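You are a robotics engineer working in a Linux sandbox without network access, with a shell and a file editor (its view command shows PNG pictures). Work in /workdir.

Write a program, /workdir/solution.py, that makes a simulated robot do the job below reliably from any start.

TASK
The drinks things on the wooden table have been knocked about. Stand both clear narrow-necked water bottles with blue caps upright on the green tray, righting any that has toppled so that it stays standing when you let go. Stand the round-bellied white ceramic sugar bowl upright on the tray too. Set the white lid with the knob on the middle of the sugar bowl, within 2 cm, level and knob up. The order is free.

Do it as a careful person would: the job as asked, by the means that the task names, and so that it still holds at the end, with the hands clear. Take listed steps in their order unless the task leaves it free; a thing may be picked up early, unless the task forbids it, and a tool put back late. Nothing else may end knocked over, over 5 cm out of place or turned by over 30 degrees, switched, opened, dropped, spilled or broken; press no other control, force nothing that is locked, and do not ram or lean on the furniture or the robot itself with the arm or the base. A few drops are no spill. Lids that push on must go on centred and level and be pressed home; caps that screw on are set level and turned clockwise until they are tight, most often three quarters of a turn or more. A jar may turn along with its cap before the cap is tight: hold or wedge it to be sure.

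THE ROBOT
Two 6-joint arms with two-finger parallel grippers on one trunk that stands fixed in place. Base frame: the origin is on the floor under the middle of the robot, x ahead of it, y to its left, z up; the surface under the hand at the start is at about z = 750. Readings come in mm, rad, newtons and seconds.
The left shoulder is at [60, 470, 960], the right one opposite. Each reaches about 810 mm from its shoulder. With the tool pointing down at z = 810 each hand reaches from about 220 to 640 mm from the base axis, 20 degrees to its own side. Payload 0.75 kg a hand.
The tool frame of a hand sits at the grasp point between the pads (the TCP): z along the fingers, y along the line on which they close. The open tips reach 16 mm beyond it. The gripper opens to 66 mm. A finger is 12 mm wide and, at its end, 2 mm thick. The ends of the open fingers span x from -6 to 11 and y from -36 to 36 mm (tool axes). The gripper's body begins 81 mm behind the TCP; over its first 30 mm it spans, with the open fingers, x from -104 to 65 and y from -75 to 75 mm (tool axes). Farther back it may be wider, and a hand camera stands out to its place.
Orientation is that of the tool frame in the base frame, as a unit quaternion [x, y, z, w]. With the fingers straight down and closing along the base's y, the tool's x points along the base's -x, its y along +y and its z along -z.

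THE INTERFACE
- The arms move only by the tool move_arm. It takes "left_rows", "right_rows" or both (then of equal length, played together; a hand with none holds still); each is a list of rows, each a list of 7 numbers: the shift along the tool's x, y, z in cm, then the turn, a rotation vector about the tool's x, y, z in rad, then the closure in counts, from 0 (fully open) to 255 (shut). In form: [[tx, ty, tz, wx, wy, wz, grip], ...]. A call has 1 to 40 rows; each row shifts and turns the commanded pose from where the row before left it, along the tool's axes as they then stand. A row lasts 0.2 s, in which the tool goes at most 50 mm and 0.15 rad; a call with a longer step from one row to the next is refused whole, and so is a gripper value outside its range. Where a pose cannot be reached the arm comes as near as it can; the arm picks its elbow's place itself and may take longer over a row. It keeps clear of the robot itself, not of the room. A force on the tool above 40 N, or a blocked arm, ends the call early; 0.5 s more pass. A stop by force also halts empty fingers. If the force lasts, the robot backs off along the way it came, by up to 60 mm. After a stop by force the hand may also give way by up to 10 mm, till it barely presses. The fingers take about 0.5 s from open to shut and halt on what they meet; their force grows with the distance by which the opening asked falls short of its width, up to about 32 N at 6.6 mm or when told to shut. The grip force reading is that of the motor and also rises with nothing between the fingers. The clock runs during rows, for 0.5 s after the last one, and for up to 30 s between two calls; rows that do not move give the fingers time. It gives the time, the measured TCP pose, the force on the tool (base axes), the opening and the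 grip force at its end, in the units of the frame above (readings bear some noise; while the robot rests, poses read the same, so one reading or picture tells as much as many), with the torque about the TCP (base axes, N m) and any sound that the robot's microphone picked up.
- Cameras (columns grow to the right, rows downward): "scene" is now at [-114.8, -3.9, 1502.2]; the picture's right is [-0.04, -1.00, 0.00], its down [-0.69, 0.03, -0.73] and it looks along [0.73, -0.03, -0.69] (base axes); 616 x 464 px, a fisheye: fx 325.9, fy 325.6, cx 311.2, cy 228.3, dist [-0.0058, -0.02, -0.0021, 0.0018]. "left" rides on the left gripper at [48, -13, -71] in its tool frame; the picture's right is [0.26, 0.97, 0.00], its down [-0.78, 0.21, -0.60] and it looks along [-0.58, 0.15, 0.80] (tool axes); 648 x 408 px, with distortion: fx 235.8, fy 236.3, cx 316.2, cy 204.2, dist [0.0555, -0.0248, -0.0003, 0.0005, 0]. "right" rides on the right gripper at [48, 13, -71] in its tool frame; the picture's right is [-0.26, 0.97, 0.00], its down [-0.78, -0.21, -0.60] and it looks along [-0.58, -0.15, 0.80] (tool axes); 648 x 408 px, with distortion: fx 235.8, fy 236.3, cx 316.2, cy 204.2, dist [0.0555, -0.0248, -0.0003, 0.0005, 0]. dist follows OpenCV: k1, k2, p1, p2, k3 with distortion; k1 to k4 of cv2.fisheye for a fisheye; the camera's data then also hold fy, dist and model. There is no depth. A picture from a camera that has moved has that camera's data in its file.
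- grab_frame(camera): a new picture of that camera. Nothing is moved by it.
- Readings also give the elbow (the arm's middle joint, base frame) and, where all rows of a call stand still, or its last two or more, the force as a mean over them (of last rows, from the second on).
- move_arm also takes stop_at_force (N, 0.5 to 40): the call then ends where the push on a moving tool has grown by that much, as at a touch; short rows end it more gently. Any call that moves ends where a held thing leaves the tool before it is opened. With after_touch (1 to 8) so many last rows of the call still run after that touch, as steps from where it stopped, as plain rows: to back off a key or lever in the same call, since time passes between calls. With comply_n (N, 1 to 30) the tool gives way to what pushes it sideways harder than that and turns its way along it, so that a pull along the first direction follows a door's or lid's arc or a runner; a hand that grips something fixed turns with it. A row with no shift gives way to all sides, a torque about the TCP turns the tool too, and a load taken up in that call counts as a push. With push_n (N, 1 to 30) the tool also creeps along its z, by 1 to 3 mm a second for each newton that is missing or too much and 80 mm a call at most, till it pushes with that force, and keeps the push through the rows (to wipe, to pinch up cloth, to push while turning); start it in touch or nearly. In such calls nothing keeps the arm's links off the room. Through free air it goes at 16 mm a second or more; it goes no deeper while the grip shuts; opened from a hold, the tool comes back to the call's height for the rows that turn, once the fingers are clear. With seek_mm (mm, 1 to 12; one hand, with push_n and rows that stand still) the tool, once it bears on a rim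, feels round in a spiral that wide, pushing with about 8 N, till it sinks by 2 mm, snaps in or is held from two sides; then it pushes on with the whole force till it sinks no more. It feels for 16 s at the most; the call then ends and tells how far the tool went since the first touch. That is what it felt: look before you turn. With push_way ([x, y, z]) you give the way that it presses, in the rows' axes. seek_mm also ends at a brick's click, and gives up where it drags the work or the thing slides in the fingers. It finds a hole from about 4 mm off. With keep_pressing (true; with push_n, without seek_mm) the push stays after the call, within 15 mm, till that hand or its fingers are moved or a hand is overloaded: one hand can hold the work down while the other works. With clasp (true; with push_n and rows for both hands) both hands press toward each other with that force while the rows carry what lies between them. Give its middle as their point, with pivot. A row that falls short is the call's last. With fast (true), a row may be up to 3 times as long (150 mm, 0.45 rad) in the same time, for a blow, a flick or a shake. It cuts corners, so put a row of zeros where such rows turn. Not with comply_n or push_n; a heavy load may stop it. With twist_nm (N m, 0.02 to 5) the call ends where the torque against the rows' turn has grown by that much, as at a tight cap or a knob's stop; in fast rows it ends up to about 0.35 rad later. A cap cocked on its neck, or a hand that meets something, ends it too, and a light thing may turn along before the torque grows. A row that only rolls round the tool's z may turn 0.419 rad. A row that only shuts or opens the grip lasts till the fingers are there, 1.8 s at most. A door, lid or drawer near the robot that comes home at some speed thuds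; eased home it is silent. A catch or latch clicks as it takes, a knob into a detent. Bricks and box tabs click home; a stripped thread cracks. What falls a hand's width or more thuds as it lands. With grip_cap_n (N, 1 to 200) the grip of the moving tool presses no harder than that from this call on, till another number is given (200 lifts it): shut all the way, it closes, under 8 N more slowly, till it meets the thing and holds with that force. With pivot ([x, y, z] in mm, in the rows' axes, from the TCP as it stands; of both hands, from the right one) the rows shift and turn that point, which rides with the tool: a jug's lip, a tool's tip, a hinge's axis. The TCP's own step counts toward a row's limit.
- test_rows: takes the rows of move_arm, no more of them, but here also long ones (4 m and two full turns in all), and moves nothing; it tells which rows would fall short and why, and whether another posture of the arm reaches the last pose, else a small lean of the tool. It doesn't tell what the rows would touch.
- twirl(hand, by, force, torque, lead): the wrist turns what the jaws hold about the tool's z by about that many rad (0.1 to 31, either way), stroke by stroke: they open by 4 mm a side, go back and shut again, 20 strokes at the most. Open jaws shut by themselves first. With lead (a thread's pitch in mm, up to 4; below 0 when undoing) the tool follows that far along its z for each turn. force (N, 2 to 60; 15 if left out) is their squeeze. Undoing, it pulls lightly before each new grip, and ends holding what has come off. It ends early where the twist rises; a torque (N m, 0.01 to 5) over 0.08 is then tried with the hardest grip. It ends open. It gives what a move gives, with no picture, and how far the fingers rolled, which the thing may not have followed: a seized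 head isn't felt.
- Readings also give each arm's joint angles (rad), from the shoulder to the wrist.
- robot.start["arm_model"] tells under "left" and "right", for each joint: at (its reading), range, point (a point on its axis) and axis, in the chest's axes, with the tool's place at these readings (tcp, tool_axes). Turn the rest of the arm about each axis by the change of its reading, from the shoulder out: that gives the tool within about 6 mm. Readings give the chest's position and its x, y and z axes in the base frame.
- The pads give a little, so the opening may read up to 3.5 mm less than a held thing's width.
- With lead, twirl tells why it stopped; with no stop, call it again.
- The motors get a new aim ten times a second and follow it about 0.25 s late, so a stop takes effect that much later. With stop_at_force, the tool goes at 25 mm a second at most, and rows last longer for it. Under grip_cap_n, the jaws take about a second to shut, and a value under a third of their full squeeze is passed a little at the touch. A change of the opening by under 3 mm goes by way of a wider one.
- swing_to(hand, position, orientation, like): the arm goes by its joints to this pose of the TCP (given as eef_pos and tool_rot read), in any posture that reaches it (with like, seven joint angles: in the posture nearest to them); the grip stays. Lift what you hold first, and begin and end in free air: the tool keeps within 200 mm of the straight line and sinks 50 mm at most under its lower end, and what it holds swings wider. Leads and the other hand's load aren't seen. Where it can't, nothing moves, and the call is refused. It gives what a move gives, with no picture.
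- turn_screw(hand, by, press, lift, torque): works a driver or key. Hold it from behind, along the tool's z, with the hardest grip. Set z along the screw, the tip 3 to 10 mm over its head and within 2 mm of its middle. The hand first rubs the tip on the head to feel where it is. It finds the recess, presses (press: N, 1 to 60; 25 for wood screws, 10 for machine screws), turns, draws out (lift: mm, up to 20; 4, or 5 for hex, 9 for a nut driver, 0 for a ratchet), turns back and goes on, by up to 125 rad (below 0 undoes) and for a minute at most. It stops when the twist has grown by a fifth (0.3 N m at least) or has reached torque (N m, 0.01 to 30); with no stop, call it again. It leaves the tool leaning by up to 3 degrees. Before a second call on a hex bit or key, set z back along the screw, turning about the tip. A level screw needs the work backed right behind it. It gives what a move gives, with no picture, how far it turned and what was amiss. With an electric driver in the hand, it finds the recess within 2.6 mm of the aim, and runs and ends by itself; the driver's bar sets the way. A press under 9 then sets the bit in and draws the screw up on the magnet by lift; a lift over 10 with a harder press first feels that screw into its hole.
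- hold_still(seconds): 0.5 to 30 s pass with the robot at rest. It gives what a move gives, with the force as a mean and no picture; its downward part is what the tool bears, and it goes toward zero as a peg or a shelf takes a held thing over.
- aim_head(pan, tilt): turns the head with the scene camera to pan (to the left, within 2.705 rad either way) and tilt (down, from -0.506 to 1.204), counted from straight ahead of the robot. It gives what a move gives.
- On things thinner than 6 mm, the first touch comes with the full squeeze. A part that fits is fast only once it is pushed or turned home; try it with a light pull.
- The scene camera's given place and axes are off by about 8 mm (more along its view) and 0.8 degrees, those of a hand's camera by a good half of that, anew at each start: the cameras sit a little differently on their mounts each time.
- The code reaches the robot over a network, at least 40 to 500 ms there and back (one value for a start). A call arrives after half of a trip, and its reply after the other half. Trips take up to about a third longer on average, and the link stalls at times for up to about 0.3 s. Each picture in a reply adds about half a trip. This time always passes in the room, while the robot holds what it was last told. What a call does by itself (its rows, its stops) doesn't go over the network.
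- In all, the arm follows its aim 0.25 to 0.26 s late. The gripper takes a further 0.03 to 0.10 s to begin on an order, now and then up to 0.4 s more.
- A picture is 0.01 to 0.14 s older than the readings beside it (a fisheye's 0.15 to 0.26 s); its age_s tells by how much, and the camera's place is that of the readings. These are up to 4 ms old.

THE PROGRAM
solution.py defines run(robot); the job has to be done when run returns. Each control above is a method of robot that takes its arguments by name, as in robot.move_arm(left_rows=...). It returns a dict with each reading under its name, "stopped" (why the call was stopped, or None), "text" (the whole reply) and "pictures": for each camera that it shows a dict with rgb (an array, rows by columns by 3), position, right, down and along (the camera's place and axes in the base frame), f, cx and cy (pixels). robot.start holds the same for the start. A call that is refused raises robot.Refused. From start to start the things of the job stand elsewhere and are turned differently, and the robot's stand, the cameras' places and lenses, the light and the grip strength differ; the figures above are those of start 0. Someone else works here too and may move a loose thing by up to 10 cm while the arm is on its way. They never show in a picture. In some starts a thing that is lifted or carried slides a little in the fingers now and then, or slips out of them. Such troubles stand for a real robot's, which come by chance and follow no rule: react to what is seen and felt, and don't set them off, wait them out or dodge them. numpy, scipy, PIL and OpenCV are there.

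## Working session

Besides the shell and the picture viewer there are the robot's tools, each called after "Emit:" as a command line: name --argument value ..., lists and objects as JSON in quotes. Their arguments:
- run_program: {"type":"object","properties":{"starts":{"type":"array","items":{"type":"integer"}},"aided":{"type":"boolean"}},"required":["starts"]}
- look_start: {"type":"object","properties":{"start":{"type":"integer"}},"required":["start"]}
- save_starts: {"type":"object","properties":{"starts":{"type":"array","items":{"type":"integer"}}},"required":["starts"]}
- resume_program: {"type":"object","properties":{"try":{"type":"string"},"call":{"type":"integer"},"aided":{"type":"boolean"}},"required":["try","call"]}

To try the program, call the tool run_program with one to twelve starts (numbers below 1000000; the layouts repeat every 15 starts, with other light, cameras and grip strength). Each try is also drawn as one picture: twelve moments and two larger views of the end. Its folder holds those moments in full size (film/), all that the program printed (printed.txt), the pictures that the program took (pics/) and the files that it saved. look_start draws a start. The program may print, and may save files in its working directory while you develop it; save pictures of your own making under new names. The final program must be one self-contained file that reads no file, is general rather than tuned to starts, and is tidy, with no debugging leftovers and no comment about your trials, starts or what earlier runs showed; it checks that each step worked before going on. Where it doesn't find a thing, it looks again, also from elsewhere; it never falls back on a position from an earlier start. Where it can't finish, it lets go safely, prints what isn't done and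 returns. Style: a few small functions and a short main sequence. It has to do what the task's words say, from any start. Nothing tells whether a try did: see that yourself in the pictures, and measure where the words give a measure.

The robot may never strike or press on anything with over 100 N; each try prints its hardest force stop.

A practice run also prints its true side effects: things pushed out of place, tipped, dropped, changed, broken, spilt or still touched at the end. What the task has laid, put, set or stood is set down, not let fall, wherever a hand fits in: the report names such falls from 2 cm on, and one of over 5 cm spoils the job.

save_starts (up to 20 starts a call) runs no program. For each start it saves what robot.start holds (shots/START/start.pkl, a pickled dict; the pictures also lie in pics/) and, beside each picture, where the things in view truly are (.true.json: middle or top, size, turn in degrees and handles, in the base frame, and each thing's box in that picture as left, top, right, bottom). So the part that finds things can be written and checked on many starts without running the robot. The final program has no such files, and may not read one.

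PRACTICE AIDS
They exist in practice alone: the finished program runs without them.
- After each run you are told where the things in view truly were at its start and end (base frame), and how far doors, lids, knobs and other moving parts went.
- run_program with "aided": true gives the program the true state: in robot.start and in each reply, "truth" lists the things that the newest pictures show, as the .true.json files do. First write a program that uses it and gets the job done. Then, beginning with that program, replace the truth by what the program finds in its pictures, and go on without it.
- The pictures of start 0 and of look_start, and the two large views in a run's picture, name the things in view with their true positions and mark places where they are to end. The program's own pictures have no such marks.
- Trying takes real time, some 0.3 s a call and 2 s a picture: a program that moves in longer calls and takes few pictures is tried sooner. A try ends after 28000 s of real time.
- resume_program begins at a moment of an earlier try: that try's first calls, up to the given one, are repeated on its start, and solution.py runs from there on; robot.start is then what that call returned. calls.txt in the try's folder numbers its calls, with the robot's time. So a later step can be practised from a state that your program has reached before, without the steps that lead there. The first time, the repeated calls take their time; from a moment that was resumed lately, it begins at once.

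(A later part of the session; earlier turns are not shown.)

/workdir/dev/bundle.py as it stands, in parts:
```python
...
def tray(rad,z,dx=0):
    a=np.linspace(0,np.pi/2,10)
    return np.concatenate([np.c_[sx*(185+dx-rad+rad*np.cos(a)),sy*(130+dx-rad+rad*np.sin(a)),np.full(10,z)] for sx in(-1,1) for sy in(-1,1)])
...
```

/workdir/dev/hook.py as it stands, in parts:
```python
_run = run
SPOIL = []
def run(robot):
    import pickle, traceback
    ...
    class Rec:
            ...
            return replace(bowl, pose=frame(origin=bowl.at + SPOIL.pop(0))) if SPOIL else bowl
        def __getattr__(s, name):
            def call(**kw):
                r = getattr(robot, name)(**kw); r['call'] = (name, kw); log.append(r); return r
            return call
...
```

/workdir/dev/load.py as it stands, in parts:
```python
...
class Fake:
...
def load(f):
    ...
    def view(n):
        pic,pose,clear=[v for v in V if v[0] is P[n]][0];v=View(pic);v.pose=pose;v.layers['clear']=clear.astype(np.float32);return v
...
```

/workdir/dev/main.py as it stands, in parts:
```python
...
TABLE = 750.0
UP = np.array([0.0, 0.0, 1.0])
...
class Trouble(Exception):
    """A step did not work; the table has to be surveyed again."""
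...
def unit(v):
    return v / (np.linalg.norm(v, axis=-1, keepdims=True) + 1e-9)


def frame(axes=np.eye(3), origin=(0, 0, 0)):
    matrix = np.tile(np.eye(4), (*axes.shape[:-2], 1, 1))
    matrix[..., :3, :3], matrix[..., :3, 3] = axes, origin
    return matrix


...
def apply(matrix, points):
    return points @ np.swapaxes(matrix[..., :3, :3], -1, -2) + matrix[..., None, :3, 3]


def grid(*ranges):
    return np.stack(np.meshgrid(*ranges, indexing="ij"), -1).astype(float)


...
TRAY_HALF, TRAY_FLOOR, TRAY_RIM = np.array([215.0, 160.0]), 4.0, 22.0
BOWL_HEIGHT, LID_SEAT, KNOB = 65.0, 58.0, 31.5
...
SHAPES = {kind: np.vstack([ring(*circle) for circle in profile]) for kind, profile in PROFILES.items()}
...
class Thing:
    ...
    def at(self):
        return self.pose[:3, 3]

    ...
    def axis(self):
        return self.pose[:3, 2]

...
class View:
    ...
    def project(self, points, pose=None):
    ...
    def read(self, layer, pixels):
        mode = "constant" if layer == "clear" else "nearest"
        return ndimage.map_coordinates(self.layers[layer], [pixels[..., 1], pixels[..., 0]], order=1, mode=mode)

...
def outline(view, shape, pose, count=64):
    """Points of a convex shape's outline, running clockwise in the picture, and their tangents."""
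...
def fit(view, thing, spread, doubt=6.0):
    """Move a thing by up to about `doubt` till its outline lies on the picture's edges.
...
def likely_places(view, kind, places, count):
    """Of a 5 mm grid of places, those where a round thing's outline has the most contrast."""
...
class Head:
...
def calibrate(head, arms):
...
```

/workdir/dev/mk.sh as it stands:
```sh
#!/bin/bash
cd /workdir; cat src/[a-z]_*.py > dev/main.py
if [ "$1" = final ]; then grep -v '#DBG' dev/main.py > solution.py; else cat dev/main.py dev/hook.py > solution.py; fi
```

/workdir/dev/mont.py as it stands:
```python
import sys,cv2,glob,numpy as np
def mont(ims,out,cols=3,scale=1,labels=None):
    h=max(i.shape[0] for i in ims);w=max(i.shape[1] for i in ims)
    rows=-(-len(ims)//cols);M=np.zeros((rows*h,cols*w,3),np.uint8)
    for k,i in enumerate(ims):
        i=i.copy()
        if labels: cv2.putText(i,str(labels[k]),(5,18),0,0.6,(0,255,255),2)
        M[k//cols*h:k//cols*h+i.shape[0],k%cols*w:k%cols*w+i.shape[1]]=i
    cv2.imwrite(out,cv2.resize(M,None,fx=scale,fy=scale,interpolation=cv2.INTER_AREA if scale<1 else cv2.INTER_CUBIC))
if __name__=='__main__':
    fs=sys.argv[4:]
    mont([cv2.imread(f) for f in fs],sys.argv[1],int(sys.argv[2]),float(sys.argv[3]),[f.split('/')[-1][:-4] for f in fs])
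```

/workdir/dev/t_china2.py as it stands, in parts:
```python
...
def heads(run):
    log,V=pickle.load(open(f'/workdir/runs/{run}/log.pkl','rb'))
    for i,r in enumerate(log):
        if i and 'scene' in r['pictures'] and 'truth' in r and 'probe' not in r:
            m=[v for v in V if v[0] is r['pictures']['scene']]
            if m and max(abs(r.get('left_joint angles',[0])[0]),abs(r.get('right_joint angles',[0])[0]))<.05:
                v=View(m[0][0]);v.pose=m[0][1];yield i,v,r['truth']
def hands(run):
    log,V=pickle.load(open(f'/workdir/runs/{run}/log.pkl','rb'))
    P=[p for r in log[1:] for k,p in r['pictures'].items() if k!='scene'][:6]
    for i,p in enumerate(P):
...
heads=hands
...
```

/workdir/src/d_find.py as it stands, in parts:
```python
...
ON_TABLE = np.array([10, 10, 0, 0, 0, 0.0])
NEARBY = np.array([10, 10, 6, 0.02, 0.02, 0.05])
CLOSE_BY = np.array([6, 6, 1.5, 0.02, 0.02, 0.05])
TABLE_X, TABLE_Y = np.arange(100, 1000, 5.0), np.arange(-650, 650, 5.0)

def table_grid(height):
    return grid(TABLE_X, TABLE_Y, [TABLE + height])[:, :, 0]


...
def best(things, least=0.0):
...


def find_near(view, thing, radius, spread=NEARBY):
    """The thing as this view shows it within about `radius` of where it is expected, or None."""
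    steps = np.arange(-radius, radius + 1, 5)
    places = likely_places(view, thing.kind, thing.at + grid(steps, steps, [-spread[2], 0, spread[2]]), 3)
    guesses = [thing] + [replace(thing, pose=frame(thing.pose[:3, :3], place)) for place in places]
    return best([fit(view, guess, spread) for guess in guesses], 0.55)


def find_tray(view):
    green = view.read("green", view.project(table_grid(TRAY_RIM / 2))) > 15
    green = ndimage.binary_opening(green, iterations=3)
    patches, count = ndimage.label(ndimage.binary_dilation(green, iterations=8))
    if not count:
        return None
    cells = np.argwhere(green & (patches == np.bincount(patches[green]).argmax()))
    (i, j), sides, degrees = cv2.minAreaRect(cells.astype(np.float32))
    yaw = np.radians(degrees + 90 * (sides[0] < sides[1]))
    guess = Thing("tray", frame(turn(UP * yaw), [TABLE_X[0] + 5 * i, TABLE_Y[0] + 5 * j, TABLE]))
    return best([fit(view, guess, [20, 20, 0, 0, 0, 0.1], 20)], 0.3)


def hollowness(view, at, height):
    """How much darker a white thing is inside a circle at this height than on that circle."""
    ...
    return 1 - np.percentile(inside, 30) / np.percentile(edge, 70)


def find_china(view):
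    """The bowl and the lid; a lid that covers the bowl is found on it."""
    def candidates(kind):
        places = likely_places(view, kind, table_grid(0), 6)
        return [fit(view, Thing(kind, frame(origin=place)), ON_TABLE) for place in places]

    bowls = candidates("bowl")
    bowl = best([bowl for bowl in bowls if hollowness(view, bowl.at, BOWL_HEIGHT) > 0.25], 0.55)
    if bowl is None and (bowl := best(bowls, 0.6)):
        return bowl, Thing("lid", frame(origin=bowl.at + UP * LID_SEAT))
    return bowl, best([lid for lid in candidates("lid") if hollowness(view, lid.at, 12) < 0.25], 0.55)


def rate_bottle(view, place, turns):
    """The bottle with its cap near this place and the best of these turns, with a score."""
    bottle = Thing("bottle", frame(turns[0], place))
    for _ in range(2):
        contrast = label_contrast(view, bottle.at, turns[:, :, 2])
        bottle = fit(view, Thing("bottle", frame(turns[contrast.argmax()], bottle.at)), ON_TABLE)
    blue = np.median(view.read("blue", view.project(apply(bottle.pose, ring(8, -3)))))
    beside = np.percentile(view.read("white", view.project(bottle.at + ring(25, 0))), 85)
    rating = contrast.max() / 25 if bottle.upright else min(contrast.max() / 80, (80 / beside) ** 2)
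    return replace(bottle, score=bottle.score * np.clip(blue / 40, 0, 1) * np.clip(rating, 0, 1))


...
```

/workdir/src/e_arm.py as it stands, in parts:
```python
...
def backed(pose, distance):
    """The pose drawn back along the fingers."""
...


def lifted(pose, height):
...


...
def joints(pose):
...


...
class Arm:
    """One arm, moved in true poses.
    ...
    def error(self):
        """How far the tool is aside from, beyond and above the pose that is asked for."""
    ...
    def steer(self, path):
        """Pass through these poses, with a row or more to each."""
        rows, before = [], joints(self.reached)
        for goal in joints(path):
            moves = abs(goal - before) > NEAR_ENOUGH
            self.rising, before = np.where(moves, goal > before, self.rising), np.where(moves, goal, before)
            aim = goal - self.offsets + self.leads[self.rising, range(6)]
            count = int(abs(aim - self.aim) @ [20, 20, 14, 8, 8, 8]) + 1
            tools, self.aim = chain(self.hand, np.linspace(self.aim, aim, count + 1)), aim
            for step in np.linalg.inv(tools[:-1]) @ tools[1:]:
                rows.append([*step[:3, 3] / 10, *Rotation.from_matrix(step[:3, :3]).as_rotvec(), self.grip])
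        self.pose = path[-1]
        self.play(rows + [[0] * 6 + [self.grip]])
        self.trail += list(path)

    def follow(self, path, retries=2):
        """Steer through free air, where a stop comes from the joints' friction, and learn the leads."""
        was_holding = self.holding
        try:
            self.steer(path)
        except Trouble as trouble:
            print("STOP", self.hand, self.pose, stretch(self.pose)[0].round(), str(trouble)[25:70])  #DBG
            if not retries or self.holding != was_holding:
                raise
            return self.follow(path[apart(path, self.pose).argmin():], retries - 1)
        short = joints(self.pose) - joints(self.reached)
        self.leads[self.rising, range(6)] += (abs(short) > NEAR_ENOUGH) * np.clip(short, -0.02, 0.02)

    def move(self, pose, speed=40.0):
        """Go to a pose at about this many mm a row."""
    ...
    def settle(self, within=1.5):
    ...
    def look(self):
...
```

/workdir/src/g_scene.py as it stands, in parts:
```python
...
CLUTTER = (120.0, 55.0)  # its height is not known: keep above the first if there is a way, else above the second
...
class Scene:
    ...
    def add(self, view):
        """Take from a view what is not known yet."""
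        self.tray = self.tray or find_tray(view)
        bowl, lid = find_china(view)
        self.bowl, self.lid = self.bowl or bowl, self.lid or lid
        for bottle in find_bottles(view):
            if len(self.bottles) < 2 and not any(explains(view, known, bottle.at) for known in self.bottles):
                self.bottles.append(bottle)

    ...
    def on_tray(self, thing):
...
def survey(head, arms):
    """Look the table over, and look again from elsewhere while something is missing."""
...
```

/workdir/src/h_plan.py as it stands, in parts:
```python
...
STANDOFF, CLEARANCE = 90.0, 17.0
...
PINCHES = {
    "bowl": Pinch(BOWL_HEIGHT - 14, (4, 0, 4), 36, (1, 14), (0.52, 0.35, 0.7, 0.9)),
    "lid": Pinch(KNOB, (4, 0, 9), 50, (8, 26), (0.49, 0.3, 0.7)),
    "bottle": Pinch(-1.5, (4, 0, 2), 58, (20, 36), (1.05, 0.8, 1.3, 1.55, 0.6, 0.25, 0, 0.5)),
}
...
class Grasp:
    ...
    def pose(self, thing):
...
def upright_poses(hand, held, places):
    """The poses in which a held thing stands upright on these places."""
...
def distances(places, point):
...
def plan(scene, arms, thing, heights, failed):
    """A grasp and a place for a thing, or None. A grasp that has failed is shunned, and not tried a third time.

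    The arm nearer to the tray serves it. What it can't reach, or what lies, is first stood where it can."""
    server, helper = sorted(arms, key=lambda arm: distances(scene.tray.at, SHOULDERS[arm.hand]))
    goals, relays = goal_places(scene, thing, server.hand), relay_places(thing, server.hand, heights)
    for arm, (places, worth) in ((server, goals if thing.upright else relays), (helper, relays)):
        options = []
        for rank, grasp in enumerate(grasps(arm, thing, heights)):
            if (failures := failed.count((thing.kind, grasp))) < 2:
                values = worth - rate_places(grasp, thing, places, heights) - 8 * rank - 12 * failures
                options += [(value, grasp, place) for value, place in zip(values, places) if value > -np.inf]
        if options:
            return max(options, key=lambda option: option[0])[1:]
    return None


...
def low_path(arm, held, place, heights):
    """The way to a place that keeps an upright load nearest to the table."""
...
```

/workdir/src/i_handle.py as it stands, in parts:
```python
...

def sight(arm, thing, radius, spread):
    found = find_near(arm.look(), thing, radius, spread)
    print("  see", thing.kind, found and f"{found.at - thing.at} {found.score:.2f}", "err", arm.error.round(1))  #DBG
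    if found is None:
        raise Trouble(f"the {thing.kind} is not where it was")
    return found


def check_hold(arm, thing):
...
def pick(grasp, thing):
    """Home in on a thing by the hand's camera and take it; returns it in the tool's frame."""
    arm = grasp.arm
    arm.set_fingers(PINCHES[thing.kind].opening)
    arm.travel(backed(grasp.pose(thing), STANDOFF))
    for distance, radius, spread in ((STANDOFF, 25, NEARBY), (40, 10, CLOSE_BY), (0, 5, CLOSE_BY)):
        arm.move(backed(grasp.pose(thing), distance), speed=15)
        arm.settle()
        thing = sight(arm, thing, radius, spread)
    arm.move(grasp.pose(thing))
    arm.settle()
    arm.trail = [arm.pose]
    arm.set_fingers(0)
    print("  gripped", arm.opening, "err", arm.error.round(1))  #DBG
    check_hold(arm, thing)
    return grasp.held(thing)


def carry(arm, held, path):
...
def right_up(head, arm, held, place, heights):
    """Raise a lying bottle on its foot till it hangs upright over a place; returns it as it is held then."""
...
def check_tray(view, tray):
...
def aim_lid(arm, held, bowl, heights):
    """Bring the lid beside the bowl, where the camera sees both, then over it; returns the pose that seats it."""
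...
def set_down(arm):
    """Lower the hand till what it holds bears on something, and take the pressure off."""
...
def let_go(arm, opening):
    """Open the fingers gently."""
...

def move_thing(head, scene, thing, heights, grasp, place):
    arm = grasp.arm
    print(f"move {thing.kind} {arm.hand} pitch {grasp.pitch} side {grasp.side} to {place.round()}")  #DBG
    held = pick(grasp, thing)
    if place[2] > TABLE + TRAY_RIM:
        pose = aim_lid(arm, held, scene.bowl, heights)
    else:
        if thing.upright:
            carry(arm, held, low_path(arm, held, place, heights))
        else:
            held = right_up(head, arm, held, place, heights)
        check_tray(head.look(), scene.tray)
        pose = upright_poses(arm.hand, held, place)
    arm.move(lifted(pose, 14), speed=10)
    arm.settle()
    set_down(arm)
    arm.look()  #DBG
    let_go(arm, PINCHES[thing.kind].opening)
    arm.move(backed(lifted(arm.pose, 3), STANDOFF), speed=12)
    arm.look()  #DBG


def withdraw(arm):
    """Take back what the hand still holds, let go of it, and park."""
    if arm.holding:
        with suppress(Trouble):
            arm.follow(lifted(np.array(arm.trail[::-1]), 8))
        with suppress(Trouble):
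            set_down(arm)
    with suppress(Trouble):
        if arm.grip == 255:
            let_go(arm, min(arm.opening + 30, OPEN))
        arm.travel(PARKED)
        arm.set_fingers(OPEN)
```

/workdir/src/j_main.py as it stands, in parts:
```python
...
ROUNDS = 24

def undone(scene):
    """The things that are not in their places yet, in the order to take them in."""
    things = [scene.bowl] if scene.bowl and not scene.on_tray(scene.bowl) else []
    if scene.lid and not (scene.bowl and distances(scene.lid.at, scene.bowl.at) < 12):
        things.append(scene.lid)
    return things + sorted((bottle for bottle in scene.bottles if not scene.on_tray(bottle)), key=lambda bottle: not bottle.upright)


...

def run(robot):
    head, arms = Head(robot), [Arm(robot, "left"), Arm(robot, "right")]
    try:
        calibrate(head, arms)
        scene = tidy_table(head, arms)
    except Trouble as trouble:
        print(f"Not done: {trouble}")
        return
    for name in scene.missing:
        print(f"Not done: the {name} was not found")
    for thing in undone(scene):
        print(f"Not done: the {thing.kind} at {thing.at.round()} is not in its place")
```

View /workdir/v/a.png

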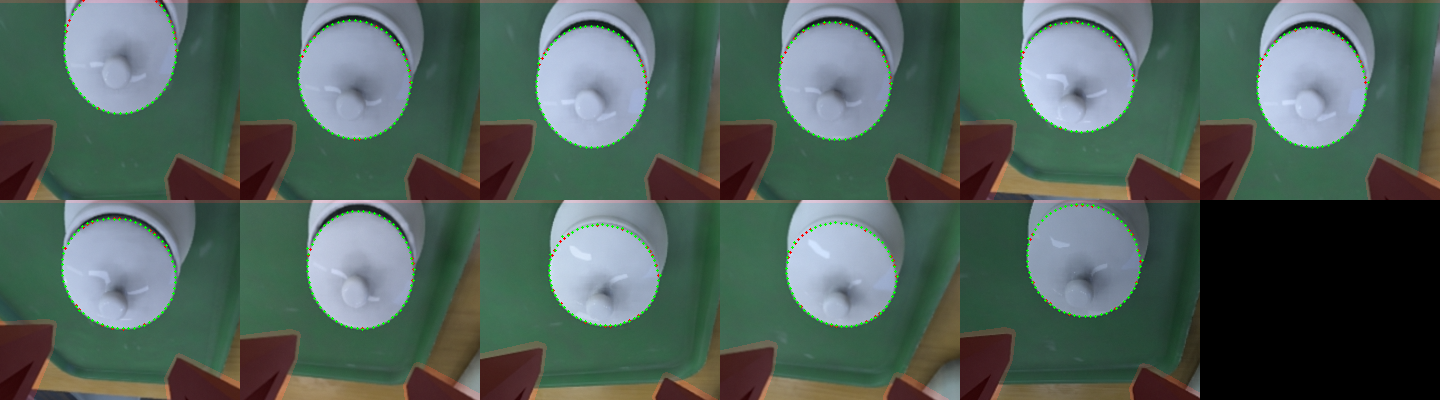

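```bash
cd /workdir; cat > /tmp/e2.py <<'EOF'
import sys; sys.path.insert(0,'dev'); from sub import *
sub('d_find.py','''NEARBY = np.array([10, 10, 6, 0.02, 0.02, 0.05])
CLOSE_BY = np.array([6, 6, 1.5, 0.02, 0.02, 0.05])
''','')
cut('d_find.py','def find_near','def find_tray','''def find_near(view, thing, radius):
    """The thing as this view shows it within about `radius` of where it is expected, or None."""
    steps, lift, tilt = np.arange(-radius, radius + 1, 5), radius / 4, 0.15 if thing.kind == "lid" else 0.02
    places = likely_places(view, thing.kind, thing.at + grid(steps, steps, [-lift, 0, lift]), 3)
    guesses = [thing] + [replace(thing, pose=frame(thing.pose[:3, :3], place)) for place in places]
    return best([fit(view, guess, [10, 10, lift, tilt, tilt, 0.05]) for guess in guesses], 0.55)


''')
cut('d_find.py','def find_china','def rate_bottle','''def rate_china(view, kind, place):
    """The bowl or the lid near this place, with a score; unlike other white things they stand on wood or on the tray."""
    thing = fit(view, Thing(kind, frame(origin=place)), ON_TABLE)
    edge = apply(thing.pose, outline(view, SHAPES[kind], thing.pose)[0])
    around = view.project(edge + 12 * unit(edge - edge.mean(0)))
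    ground = np.select([view.read("green", around) > 15, view.read("wood", around) > 0.06], [1.3, 1], 1 - view.read("clear", around))
    return replace(thing, score=thing.score * ground.mean())


def find_china(view):
    """The bowl and the lid; a lid that covers the bowl is found on it."""
    bowls, lids = ([rate_china(view, kind, place) for place in likely_places(view, kind, table_grid(0), 6)] for kind in ("bowl", "lid"))
    bowl = best(bowls, 0.55)
    if bowl and hollowness(view, bowl.at, BOWL_HEIGHT) < 0.27:
        return bowl, Thing("lid", frame(origin=bowl.at + UP * LID_SEAT), np.inf)
    return bowl, best([lid for lid in lids if hollowness(view, lid.at, 12) < 0.25], 0.55)


''')
sub('g_scene.py','''        self.bowl, self.lid = self.bowl or bowl, self.lid or lid
''','''        if self.bowl is None and bowl:
            self.bowl, self.lid = bowl, best(filter(None, (self.lid, lid)))
        self.lid = self.lid or lid
''')
sub('e_arm.py','''        self.trail += list(path)
''','')
sub('e_arm.py','''        short = joints(self.pose) - joints(self.reached)
''','''        self.trail += list(path)
        short = joints(self.pose) - joints(self.reached)
''')
sub('h_plan.py','(0.49, 0.3, 0.7)','(0.49, 0.7, 0.35)')
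sub('h_plan.py','failed.count((thing.kind, grasp))','failed.count(grasp)')
sub('i_handle.py','''def sight(arm, thing, radius, spread):
    found = find_near(arm.look(), thing, radius, spread)
    print("  see", thing.kind, found and f"{found.at - thing.at} {found.score:.2f}", "err", arm.error.round(1))  #DBG
''','''def sight(arm, thing, radius):
    found = find_near(arm.look(), thing, radius)
    print("  see", thing.kind, found and f"{found.at - thing.at} {found.score:.2f} {found.axis * 57}", "err", arm.error.round(1))  #DBG
''')
sub('i_handle.py','for distance, radius, spread in ((STANDOFF, 25, NEARBY), (40, 10, CLOSE_BY), (0, 5, CLOSE_BY)):','for distance, radius in ((STANDOFF, 25), (40, 10), (0, 5)):')
sub('i_handle.py','sight(arm, thing, radius, spread)\n    arm.move','sight(arm, thing, radius)\n    arm.move')
cut('i_handle.py','def move_thing','def withdraw','''def lower_to(arm, pose):
    arm.move(lifted(pose, 14), speed=10)
    arm.settle()
    set_down(arm)


def leave(arm, held):
    check_hold(arm, held)
    let_go(arm, PINCHES[held.kind].opening)
    arm.move(backed(lifted(arm.pose, 3), STANDOFF), speed=12)


def put_lid_on(arm, held, scene, heights):
    """Seat the lid. While it stays up on the rim, it is tried at the points of a spiral."""
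    seat = aim_lid(arm, held, scene.bowl, heights)
    for n in range(12):
        lower_to(arm, seat + [3 * n ** 0.5 * np.sin(2.4 * n) / seat[1], 3 * n ** 0.5 * np.cos(2.4 * n) - 1, 0, 0, 0])
        print("    over seat", (arm.pose[2] - seat[2]).round(1))  #DBG
        if arm.pose[2] < seat[2] + 4.5 or arm.robot.early():  #DBG
            break  #DBG
        if arm.pose[2] < seat[2] + 4.5:
            break
    else:
        raise Trouble("the lid does not go into the bowl")
    leave(arm, held)
    if sight(arm, Thing("lid", frame(origin=scene.bowl.at + UP * LID_SEAT)), 25).axis[2] < np.cos(0.09):
        raise Trouble("the lid does not lie level")


def move_thing(head, scene, thing, heights, grasp, place):
    arm = grasp.arm
    print(f"move {thing.kind} {arm.hand} pitch {grasp.pitch} side {grasp.side} to {place.round()}")  #DBG
    held = pick(grasp, thing)
    if place[2] > TABLE + TRAY_RIM:
        return put_lid_on(arm, held, scene, heights)
    if thing.upright:
        carry(arm, held, low_path(arm, held, place, heights))
    else:
        held = right_up(head, arm, held, place, heights)
    check_tray(head.look(), scene.tray)
    lower_to(arm, upright_poses(arm.hand, held, place))
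    leave(arm, held)


''')
cut('j_main.py','def undone','def run','''def undone(scene, failed):
    """The things that are not in their places yet, in the order to take them in."""
    things = [scene.bowl] if scene.bowl and not scene.on_tray(scene.bowl) else []
    if scene.lid and (failed["lid"] or not scene.bowl or distances(scene.lid.at, scene.bowl.at) > 20):
        things.append(scene.lid)
    return things + sorted((bottle for bottle in scene.bottles if not scene.on_tray(bottle)), key=lambda bottle: not bottle.upright)


def next_move(scene, arms, failed):
    """The first thing that can be moved, with the heights round it, a grasp and a place; or None."""
    for thing in undone(scene, failed) if scene.tray else ():
        if thing is not scene.lid or (scene.bowl and scene.on_tray(scene.bowl)):
            for heights in (scene.heights(thing, clutter) for clutter in CLUTTER):
                if found := plan(scene, arms, thing, heights, failed[thing.kind]):
                    return thing, heights, *found
    return None


def tidy_table(head, arms):
    """Move one thing after the other, with a new survey after each; returns what is not done."""
    failed = {kind: [] for kind in PINCHES}  # the grasps that have failed since a move of that kind worked
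    scene = survey(head, arms)
    for _ in range(ROUNDS):
        if not (move := next_move(scene, arms, failed)):
            break
        thing, _, grasp, _ = move
        try:
            move_thing(head, scene, *move)
            failed[thing.kind].clear()
        except Trouble as trouble:
            print(f"Trying again: {trouble}")
            failed[thing.kind].append(grasp)
        withdraw(grasp.arm)
        scene = survey(head, arms)
    return ([f"the {name} was not found" for name in scene.missing]
            + [f"the {thing.kind} at {thing.at.round()} is not in its place" for thing in undone(scene, failed)])


''')
cut('j_main.py','def run',None,'''def run(robot):
    head, arms = Head(robot), [Arm(robot, "left"), Arm(robot, "right")]
    try:
        calibrate(head, arms)
        faults = tidy_table(head, arms)
    except Trouble as trouble:
        faults = [trouble]
    for fault in faults:
        print(f"Not done: {fault}")
''')
s=open('/workdir/dev/hook.py').read()
s=s.replace("        def __getattr__","        def early(s): return EARLY.pop(0) if EARLY else False\n        def __getattr__").replace("SPOIL = []\n","SPOIL, EARLY = [], []\n")
open('/workdir/dev/hook.py','w').write(s)
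EOF
python3 /tmp/e2.py; dev/mk.sh; cat > dev/t_china3.py <<'EOF'
from t_china import *
import t_china2
def job(run):
    R=[]
    for tag,gen in (('head',heads(run)),('hand',t_china2.hands(run))):
      for i,v,T in gen:
        T={t['name']:np.array(t['centre']) for t in T if 'centre' in t}
        for t,name in zip(find_china(v),('sugar bowl','sugar bowl lid')):
            if name in T: R.append((tag,name,'none' if t is None else 'ok' if distances(T[name],t.at)<20 else 'WRONG',t and min(t.score,2),run,i))
    return R
if __name__=='__main__':
    runs=[f.split('/')[1] for f in sorted(sum((glob.glob(f'runs/{a}*/log.pkl') for a in sys.argv[1:]),[]))]
    R=sum(Pool(2).map(job,runs),[])
    for k in sorted({r[:3] for r in R}):
        S=[r for r in R if r[:3]==k];print(k,len(S),k[2]!='none' and np.percentile([r[3] for r in S],[0,10,50])*100,[r[4:] for r in S] if k[2]=='WRONG' or k[::2]==('head','none') else '')
EOF
export OMP_NUM_THREADS=1; python3 dev/t_china3.py 009 01
```

```text
('hand', 'sugar bowl', 'none') 18 False 
('hand', 'sugar bowl', 'ok') 24 [55.1 68.2 84.8] 
('hand', 'sugar bowl lid', 'WRONG') 1 [64.8 64.8 64.8] [('011_start7', 5)]
('hand', 'sugar bowl lid', 'none') 23 False 
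('hand', 'sugar bowl lid', 'ok') 18 [55.8 61.4 77.7] 
('head', 'sugar bowl', 'WRONG') 3 [56.3 57.1 60.3] [('010_start2', 72), ('010_start4', 66), ('011_start7', 68)]
('head', 'sugar bowl', 'none') 2 False [('010_start5', 69), ('011_start6', 66)]
('head', 'sugar bowl', 'ok') 76 [59.8 71.3 96.6] 
('head', 'sugar bowl lid', 'ok') 81 [ 70.6  73.2 200. ] 
```

```bash
cd /workdir; dev/mk.sh; cat >> solution.py <<'EOF'

SPOIL = [np.array(s) for s in [(6,0,0),(0,7,0),(-8,0,0),(0,-6,0),(5,3,0),(-5,-5,0),(0,0,0)]]
EARLY = [True, True, True]
_undone = undone
def undone(scene, failed):
    if not scene.on_tray(scene.bowl): return [scene.bowl]
    return [scene.lid] if SPOIL and scene.lid else []
ROUNDS = 10
EOF
```

```text
(no output)
```

Emit:
run_program --starts '[8,10]' --aided true

```text
start 8: the program ran to its end; ended at 1021 s after 512 calls; force stops 0; side effects: none; picture: runs/012_start8/film.png
truly, at the start (base frame, mm): water bottle middle [390.0, 0.0, 782.0], turned 1.0 degrees; canteen tray top [708.0, 190.0, 754.0], turned 4.0 degrees; water bottle middle [264.0, -202.0, 856.0], turned -99.0 degrees; sugar bowl middle [312.0, 398.0, 782.0], turned 140.0 degrees; sugar bowl lid middle [401.0, 148.0, 768.0], turned -90.0 degrees; lid middle [264.0, -202.0, 960.0], turned -99.0 degrees; lid middle [393.0, -103.0, 782.0], turned 1.0 degrees; cup lid middle [528.0, -140.0, 765.0], turned -68.0 degrees; paper cup middle [320.0, 590.0, 805.0], turned -110.0 degrees; cup lid middle [528.0, -140.0, 759.0], turned 75.0 degrees; cup lid middle [531.0, -202.0, 782.0], turned -161.0 degrees; small basket lid middle [550.0, 796.0, 1036.0], turned -88.0 degrees; near box clip middle [674.0, 652.0, 911.0], turned to -0.0 degrees (shut 0.0, open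 100.0); small lidded basket middle [550.0, 796.0, 992.0], turned -88.0 degrees; cup lid middle [528.0, -235.0, 759.0], turned 123.0 degrees; medium basket lid middle [550.0, 788.0, 948.0], turned -94.0 degrees
truly, at the end (base frame, mm): water bottle middle [390.0, 0.0, 782.0], turned 1.0 degrees; canteen tray top [709.0, 190.0, 754.0], turned 4.0 degrees; water bottle middle [264.0, -202.0, 856.0], turned -99.0 degrees; sugar bowl middle [601.0, 236.0, 786.0], turned 139.0 degrees; sugar bowl lid middle [602.0, 236.0, 830.0], turned -59.0 degrees; lid middle [264.0, -202.0, 960.0], turned -99.0 degrees; paper cup middle [320.0, 590.0, 805.0], turned -110.0 degrees; small basket lid middle [550.0, 796.0, 1036.0], turned -88.0 degrees; cup lid middle [528.0, -435.0, 765.0], turned -110.0 degrees; cup lid middle [557.0, -528.0, 782.0], turned -75.0 degrees; cup lid middle [528.0, -435.0, 759.0], turned -83.0 degrees; paper cup middle [300.0, 750.0, 805.0], turned -90.0 degrees; cup lid middle [528.0, -551.0, 759.0], turned -41.0 degrees; small lidded basket middle [550.0, 796.0, 992.0], turned -88.0 degrees
truly, parts that move: near box clip turns from 0 (shut) to 100 (open) degrees: -0 at the start, -0 to -0 on the way, -0 at the end
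moves|['bowll', 'lidl', 'lidl', 'lidl', 'lidl', 'lidl', 'lidl', 'lidl']|Trying again: the lid does not lie level|Trying again: the lid does not lie level|Trying again: the lid does not lie level

start 10: the program ran to its end; ended at 1095 s after 669 calls; force stops 0; side effects: none; picture: runs/012_start10/film.png
truly, at the start (base frame, mm): water bottle middle [343.0, -49.0, 782.0], turned 2.0 degrees; canteen tray top [664.0, 148.0, 754.0], turned -7.0 degrees; water bottle middle [318.0, -188.0, 856.0], turned -96.0 degrees; sugar bowl middle [315.0, 279.0, 782.0], turned 28.0 degrees; sugar bowl lid middle [351.0, 98.0, 768.0], turned -90.0 degrees; lid middle [318.0, -188.0, 960.0], turned -96.0 degrees; lid middle [347.0, -153.0, 782.0], turned 2.0 degrees; near box clip middle [624.0, 602.0, 911.0], turned to -0.0 degrees (shut 0.0, open 100.0); paper cup middle [270.0, 540.0, 805.0], turned -110.0 degrees; cup lid middle [478.0, -190.0, 765.0], turned -68.0 degrees; cup lid middle [478.0, -190.0, 759.0], turned 75.0 degrees; canteen tray middle [664.0, 148.0, 761.0], turned -7.0 degrees; power bank middle [772.0, 512.0, 930.0], turned -163.0 degrees; cup lid middle [481.0, -252.0, 782.0], turned -161.0 degrees; cup lid middle [478.0, -285.0, 759.0], turned 123.0 degrees; small basket lid middle [500.0, 746.0, 1036.0], turned -88.0 degrees
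truly, at the end (base frame, mm): water bottle middle [343.0, -50.0, 781.0], turned 3.0 degrees; canteen tray top [665.0, 148.0, 754.0], turned -7.0 degrees; water bottle middle [318.0, -188.0, 856.0], turned -96.0 degrees; sugar bowl middle [568.0, 224.0, 786.0], turned 36.0 degrees; sugar bowl lid middle [569.0, 225.0, 830.0], turned -67.0 degrees; lid middle [318.0, -188.0, 960.0], turned -96.0 degrees; paper cup middle [270.0, 540.0, 805.0], turned -110.0 degrees; small basket lid middle [500.0, 746.0, 1036.0], turned -88.0 degrees; small lidded basket middle [500.0, 746.0, 992.0], turned -88.0 degrees; medium basket lid middle [500.0, 738.0, 948.0], turned -94.0 degrees; cup lid middle [478.0, -485.0, 765.0], turned -110.0 degrees; cup lid middle [478.0, -485.0, 759.0], turned -83.0 degrees; paper cup middle [250.0, 700.0, 805.0], turned -90.0 degrees; cup lid middle [507.0, -578.0, 782.0], turned -75.0 degrees; cup lid middle [560.0, -510.0, 801.0], turned -154.0 degrees; medium lidded basket middle [500.0, 738.0, 898.0], turned -94.0 degrees
truly, parts that move: near box clip turns from 0 (shut) to 100 (open) degrees: -0 at the start, -0 to -0 on the way, -0 at the end
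moves|['bowll', 'lidl', 'lidl', 'lidl', 'lidl', 'lidl', 'lidl', 'lidl']|Trying again: the lid does not lie level|Trying again: the lid does not lie level|Trying again: the lid does not lie level|Trying again: the lid does not go into the bowl|Trying again: the lid does not go into the bowl
```

```bash
cd /workdir; for r in 012_start8 012_start10; do grep "^move\|lid in\|over seat\|^Try\|gripped" runs/$r/out.txt | cut -c1-120 | awk '/over seat/{printf " %s",$3;next}{printf "\n%s",$0}' | grep -v "^move bowl"; echo; done; python3 - <<'EOF'
import pickle,glob,sys,numpy as np
for f in ['/workdir/runs/012_start10/log.pkl']:
    log,V=pickle.load(open(f,'rb')); last=None;out=[]
    for i,r in enumerate(log):
        T={t['name']:t for t in r.get('truth',[])}
        if 'sugar bowl' in T and 'sugar bowl lid' in T and 'call' in r and r['call'][0]=='move_arm':
            b,l=np.array(T['sugar bowl']['centre']),np.array(T['sugar bowl lid']['centre']);d=l-b
            o=b[:2]-[60,470];o/=np.linalg.norm(o)
            row=(i,round(d[:2]@o),round(d[1]*o[0]-d[0]*o[1]),round(l[2]-830),T['sugar bowl lid']['tilt'],T['sugar bowl']['tilt'])
            if last and row[3]>last[3]+1 and last[3]<10: out.append('%d:%d,%d,%d/%d/%d'%last)
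            last=row
    print(*out)
EOF
```

```text
  gripped 4.7 err [-0.3  1.6 -0.3]
move lid left pitch 0.49 side 0 to [589. 250. 808.]
  gripped 18.4 err [0.1 1.9 0.5]
  lid in hand [-1.   0.6  0.3] [-0.6  0.6 57. ] 0.83 bowl [583.8 248.9 753.6] 0.83 7.6
Trying again: the lid does not lie level
move lid left pitch 0.7 side 0 to [615. 244. 808.]
  gripped 18.5 err [-0.9  0.8 -0.5]
  lid in hand [-0.4  0.8  0.2] [-3.1  1.1 56.9] 0.91 bowl [581.9 249.3 753.3] 0.95 7.8
Trying again: the lid does not lie level
move lid left pitch 0.49 side 0 to [589. 252. 808.]
  gripped 18.6 err [ 0.7 -0.4 -0.5]
  lid in hand [ 0.6 -0.2  0.6] [-1.7  0.6 57. ] 0.9 bowl [583.6 250.9 753.6] 0.84 7.1
Trying again: the lid does not lie level
move lid left pitch 0.35 side 0 to [589. 252. 808.]
  gripped 18.6 err [-1.  -1.  -0.6]
  lid in hand [ 1.2 -0.9  0.8] [-1.4  1.3 57. ] 0.91 bowl [583.6 251.  752.7] 0.82 8.9 1.4
move lid left pitch 0.49 side 0 to [594. 247. 808.]
  gripped 18.6 err [1.2 0.1 1. ]
  lid in hand [ 0.  -0.1 -1.1] [-1.5  1.1 57. ] 0.83 bowl [586.9 245.6 752.8] 0.82 8.9 8.1 2.0
move lid left pitch 0.49 side 0 to [601. 244. 808.]
  gripped 18.8 err [0.7 0.7 0.3]
  lid in hand [0.2 0.1 0.2] [-2.   1.3 57. ] 0.86 bowl [593.3 242.6 753.5] 0.83 7.9 8.4 7.1 0.8
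move lid left pitch 0.49 side 0 to [605. 240. 808.]
  gripped 18.7 err [-0.3  1.4  2. ]
  lid in hand [-0.6  0.6 -1.9] [-0.2 -0.1 57. ] 0.83 bowl [598.6 239.3 753.4] 0.83 1.1


  gripped 3.7 err [0.3 0.7 0.2]
move lid left pitch 0.49 side 0 to [558. 221. 808.]
  gripped 18.5 err [-1.6 -1.  -2.1]
  lid in hand [ 1.3 -0.8  2.2] [-1.6  1.5 57. ] 0.85 bowl [553.5 219.5 754.2] 0.82 7.7
Trying again: the lid does not lie level
move lid left pitch 0.7 side 0 to [558. 222. 808.]
  gripped 18.4 err [-0.4  0.2  0.3]
  lid in hand [ 0.7 -0.1 -0.1] [-2.2  1.1 56.9] 0.83 bowl [552.8 220.  753.6] 0.83 8.5
Trying again: the lid does not lie level
move lid left pitch 0.49 side 0 to [560. 224. 808.]
  gripped 18.6 err [ 1.3 -0.9 -0.4]
  lid in hand [ 0.8 -0.7  0.3] [-0.1  0.4 57. ] 0.89 bowl [554.8 223.  753.9] 0.83 8.1
Trying again: the lid does not lie level
move lid left pitch 0.35 side 0 to [560. 224. 808.]
  gripped 18.6 err [0.7 1.7 1.6]
  lid in hand [-0.9  0.7 -1.4] [-1.6  1.2 57. ] 0.89 bowl [555.1 222.5 753.5] 0.84 8.7 8.4 8.5 8.1 8.8 8.6 7.2 7.1 6.9 7.2 8.4 7.4
Trying again: the lid does not go into the bowl
move lid left pitch 0.7 side 0 to [563. 220. 808.]
  gripped 18.5 err [ 0.6 -0.9 -0.1]
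  lid in hand [-0.1 -0.5  1.9] [ 0.2  0.2 57. ] 0.56 bowl [560.9 219.7 754.1] 0.84 6.6 7.3 6.9 7.0 6.5 7.2 6.8 -0.5
move lid left pitch 0.49 side 0 to [575. 220. 808.]
  gripped 18.4 err [-0.8  0.6 -0.7]
  lid in hand [0.2 0.2 0.4] [-2.   1.4 56.9] 0.85 bowl [566.8 217.3 753.5] 0.82 8.9 8.5 8.5 6.1 8.0 7.9 7.4 8.6 7.1 8.4 7.0 7.8
Trying again: the lid does not go into the bowl
move lid left pitch 0.7 side 0 to [575. 218. 808.]
  gripped 18.2 err [-0.7  0.9  0.8]
  lid in hand [-0.6  0.5 -1. ] [ 0.9 -0.5 57. ] 0.84 bowl [569.5 217.8 753.1] 0.86 1.5

102:-123,-207,-62/0/0 103:-127,-205,-54/1/0 104:-124,-208,-43/1/0 105:-108,-151,-27/1/0 107:-14,-101,-23/0/0 156:4,2,5/12/0 203:-1,3,5/8/0 207:-18,-99,3/2/0 257:-1,0,5/7/0 260:-17,-100,5/0/0 270:4,-5,7/0/0 278:-1,-4,7/1/0 287:2,-11,7/1/0 293:2,-2,6/2/2 300:-4,-5,7/1/0 307:6,-8,7/0/0 318:2,1,6/3/0 327:3,-10,7/0/0 335:13,2,7/0/0 346:-5,0,6/5/0 361:4,-10,8/2/2 368:2,8,8/3/3 414:-3,1,6/10/0 429:10,9,7/0/0 436:6,12,7/0/0 442:11,3,7/1/0 450:12,12,7/0/0 456:3,8,7/0/0 464:14,3,7/1/0 472:6,16,7/0/0 520:1,0,0/0/0 534:2,-8,7/0/0 541:-2,-4,7/1/0 548:0,-11,7/0/0 555:2,-1,6/4/3 561:-7,-9,7/3/0 568:3,-12,7/1/1 574:-4,1,7/2/0 582:-1,-14,8/0/0 589:10,-4,7/0/0 598:-9,-3,7/1/0 605:4,-16,7/0/0 612:-1,3,6/3/1 644:-1,0,4/7/0 648:-13,-101,6/0/0
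```

```bash
cd /workdir; cat > /tmp/t.py <<'EOF'
import sys; sys.path.insert(0,'/workdir/dev')
from load import *
ims=[]
for run in ('012_start10',):
    log,V=pickle.load(open(f'/workdir/runs/{run}/log.pkl','rb'));op=66
    for i,r in enumerate(log):
        op=r.get('left_opening',op)
        if i and 'left' in r['pictures'] and 15<op<20:
            p=r['pictures']['left'];pic,pose,clear=[v for v in V if v[0] is p][0];ims.append(pic['rgb'][:230,80:648,::-1])
            print(i,[(t['centre'],t['tilt']) for t in r['truth'] if 'sugar' in t['name']])
mont(ims,'v/a.png',3,.8)
EOF
python3 /tmp/t.py; grep -B8 "0.56 bowl" runs/012_start10/out.txt | cut -c1-150
```

```text
110 [([551.0, 228.0, 786.0], 0), ([495.0, 145.0, 853.0], 1)]
161 [([551.0, 228.0, 786.0], 0), ([492.0, 146.0, 849.0], 1)]
212 [([553.0, 230.0, 786.0], 0), ([497.0, 147.0, 848.0], 1)]
263 [([553.0, 230.0, 786.0], 0), ([496.0, 146.0, 850.0], 1)]
420 [([557.0, 226.0, 786.0], 0), ([500.0, 139.0, 854.0], 2)]
526 [([565.0, 225.0, 786.0], 0), ([510.0, 142.0, 849.0], 1)]
650 [([566.0, 225.0, 786.0], 0), ([508.0, 141.0, 848.0], 1)]
move lid left pitch 0.7 side 0 to [563. 220. 808.]
  see lid [-9.  -0.9  7.4] 0.63 [ 6.6 -1.7 56.6] err [-0.4  0.  -1. ]
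  see lid [-0.6  0.4  1.1] 0.66 [ 7.3 -1.9 56.5] err [ 0.7  0.7 -1.1]
  see lid [-0.6  1.3  0. ] 0.59 [ 8.  -1.5 56.4] err [ 0.4 -0.5  0.3]
  gripped 18.5 err [ 0.6 -0.9 -0.1]
  path: lift 65.0 unreachable 0 n 9
    carry 18.5 [ 0.7 -0.5 -0.3] F [12. -8. -6.] D 386.0
    carry 18.5 [ 1.8 -2.7 -2.9] F [-11.   9.   2.] D 401.0
  lid in hand [-0.1 -0.5  1.9] [ 0.2  0.2 57. ] 0.56 bowl [560.9 219.7 754.1] 0.84
```

View /workdir/v/a.png

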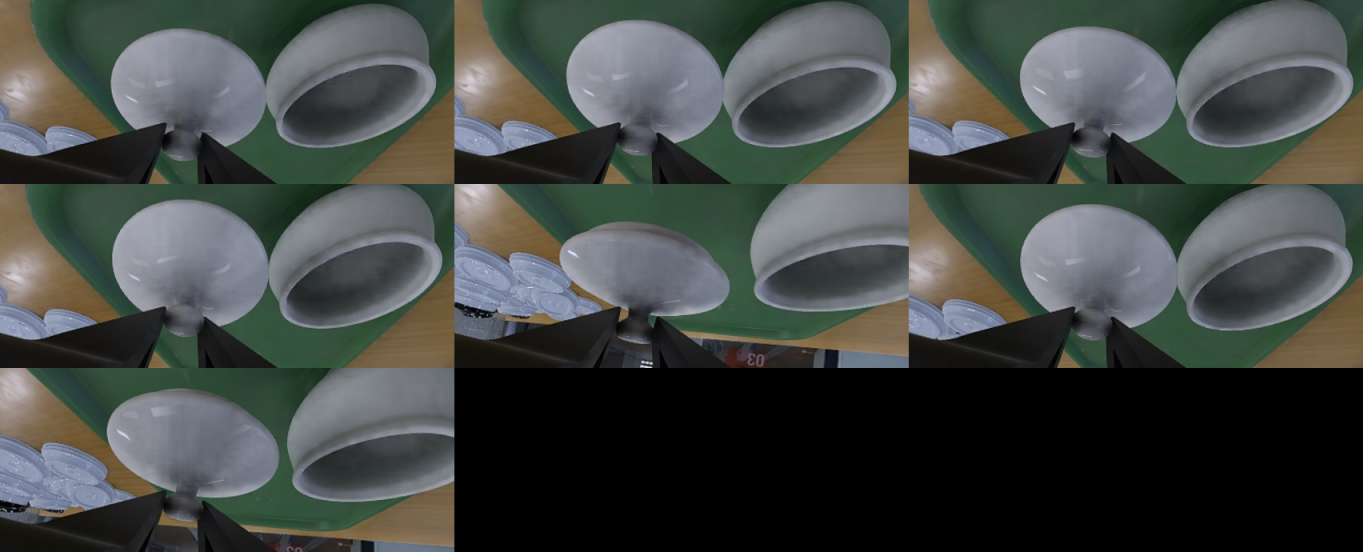

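```bash
cd /workdir; python3 - <<'EOF'
import sys; sys.path.insert(0,'dev'); from sub import *
sub('h_plan.py','(0.49, 0.7, 0.35)','(0.49, 0.58, 0.4, 0.7)')
sub('i_handle.py','''        lower_to(arm, seat + [3 * n ** 0.5 * np.sin(2.4 * n) / seat[1], 3 * n ** 0.5 * np.cos(2.4 * n) - 1, 0, 0, 0])
''','''        radius, angle = 2.3 * np.sqrt(n), 2.4 * n
        lower_to(arm, seat + [radius * np.sin(angle) / seat[1], radius * np.cos(angle) - 0.5, -1.5, 0, 0])
''')
EOF
dev/mk.sh
```

```text
(no output)
```

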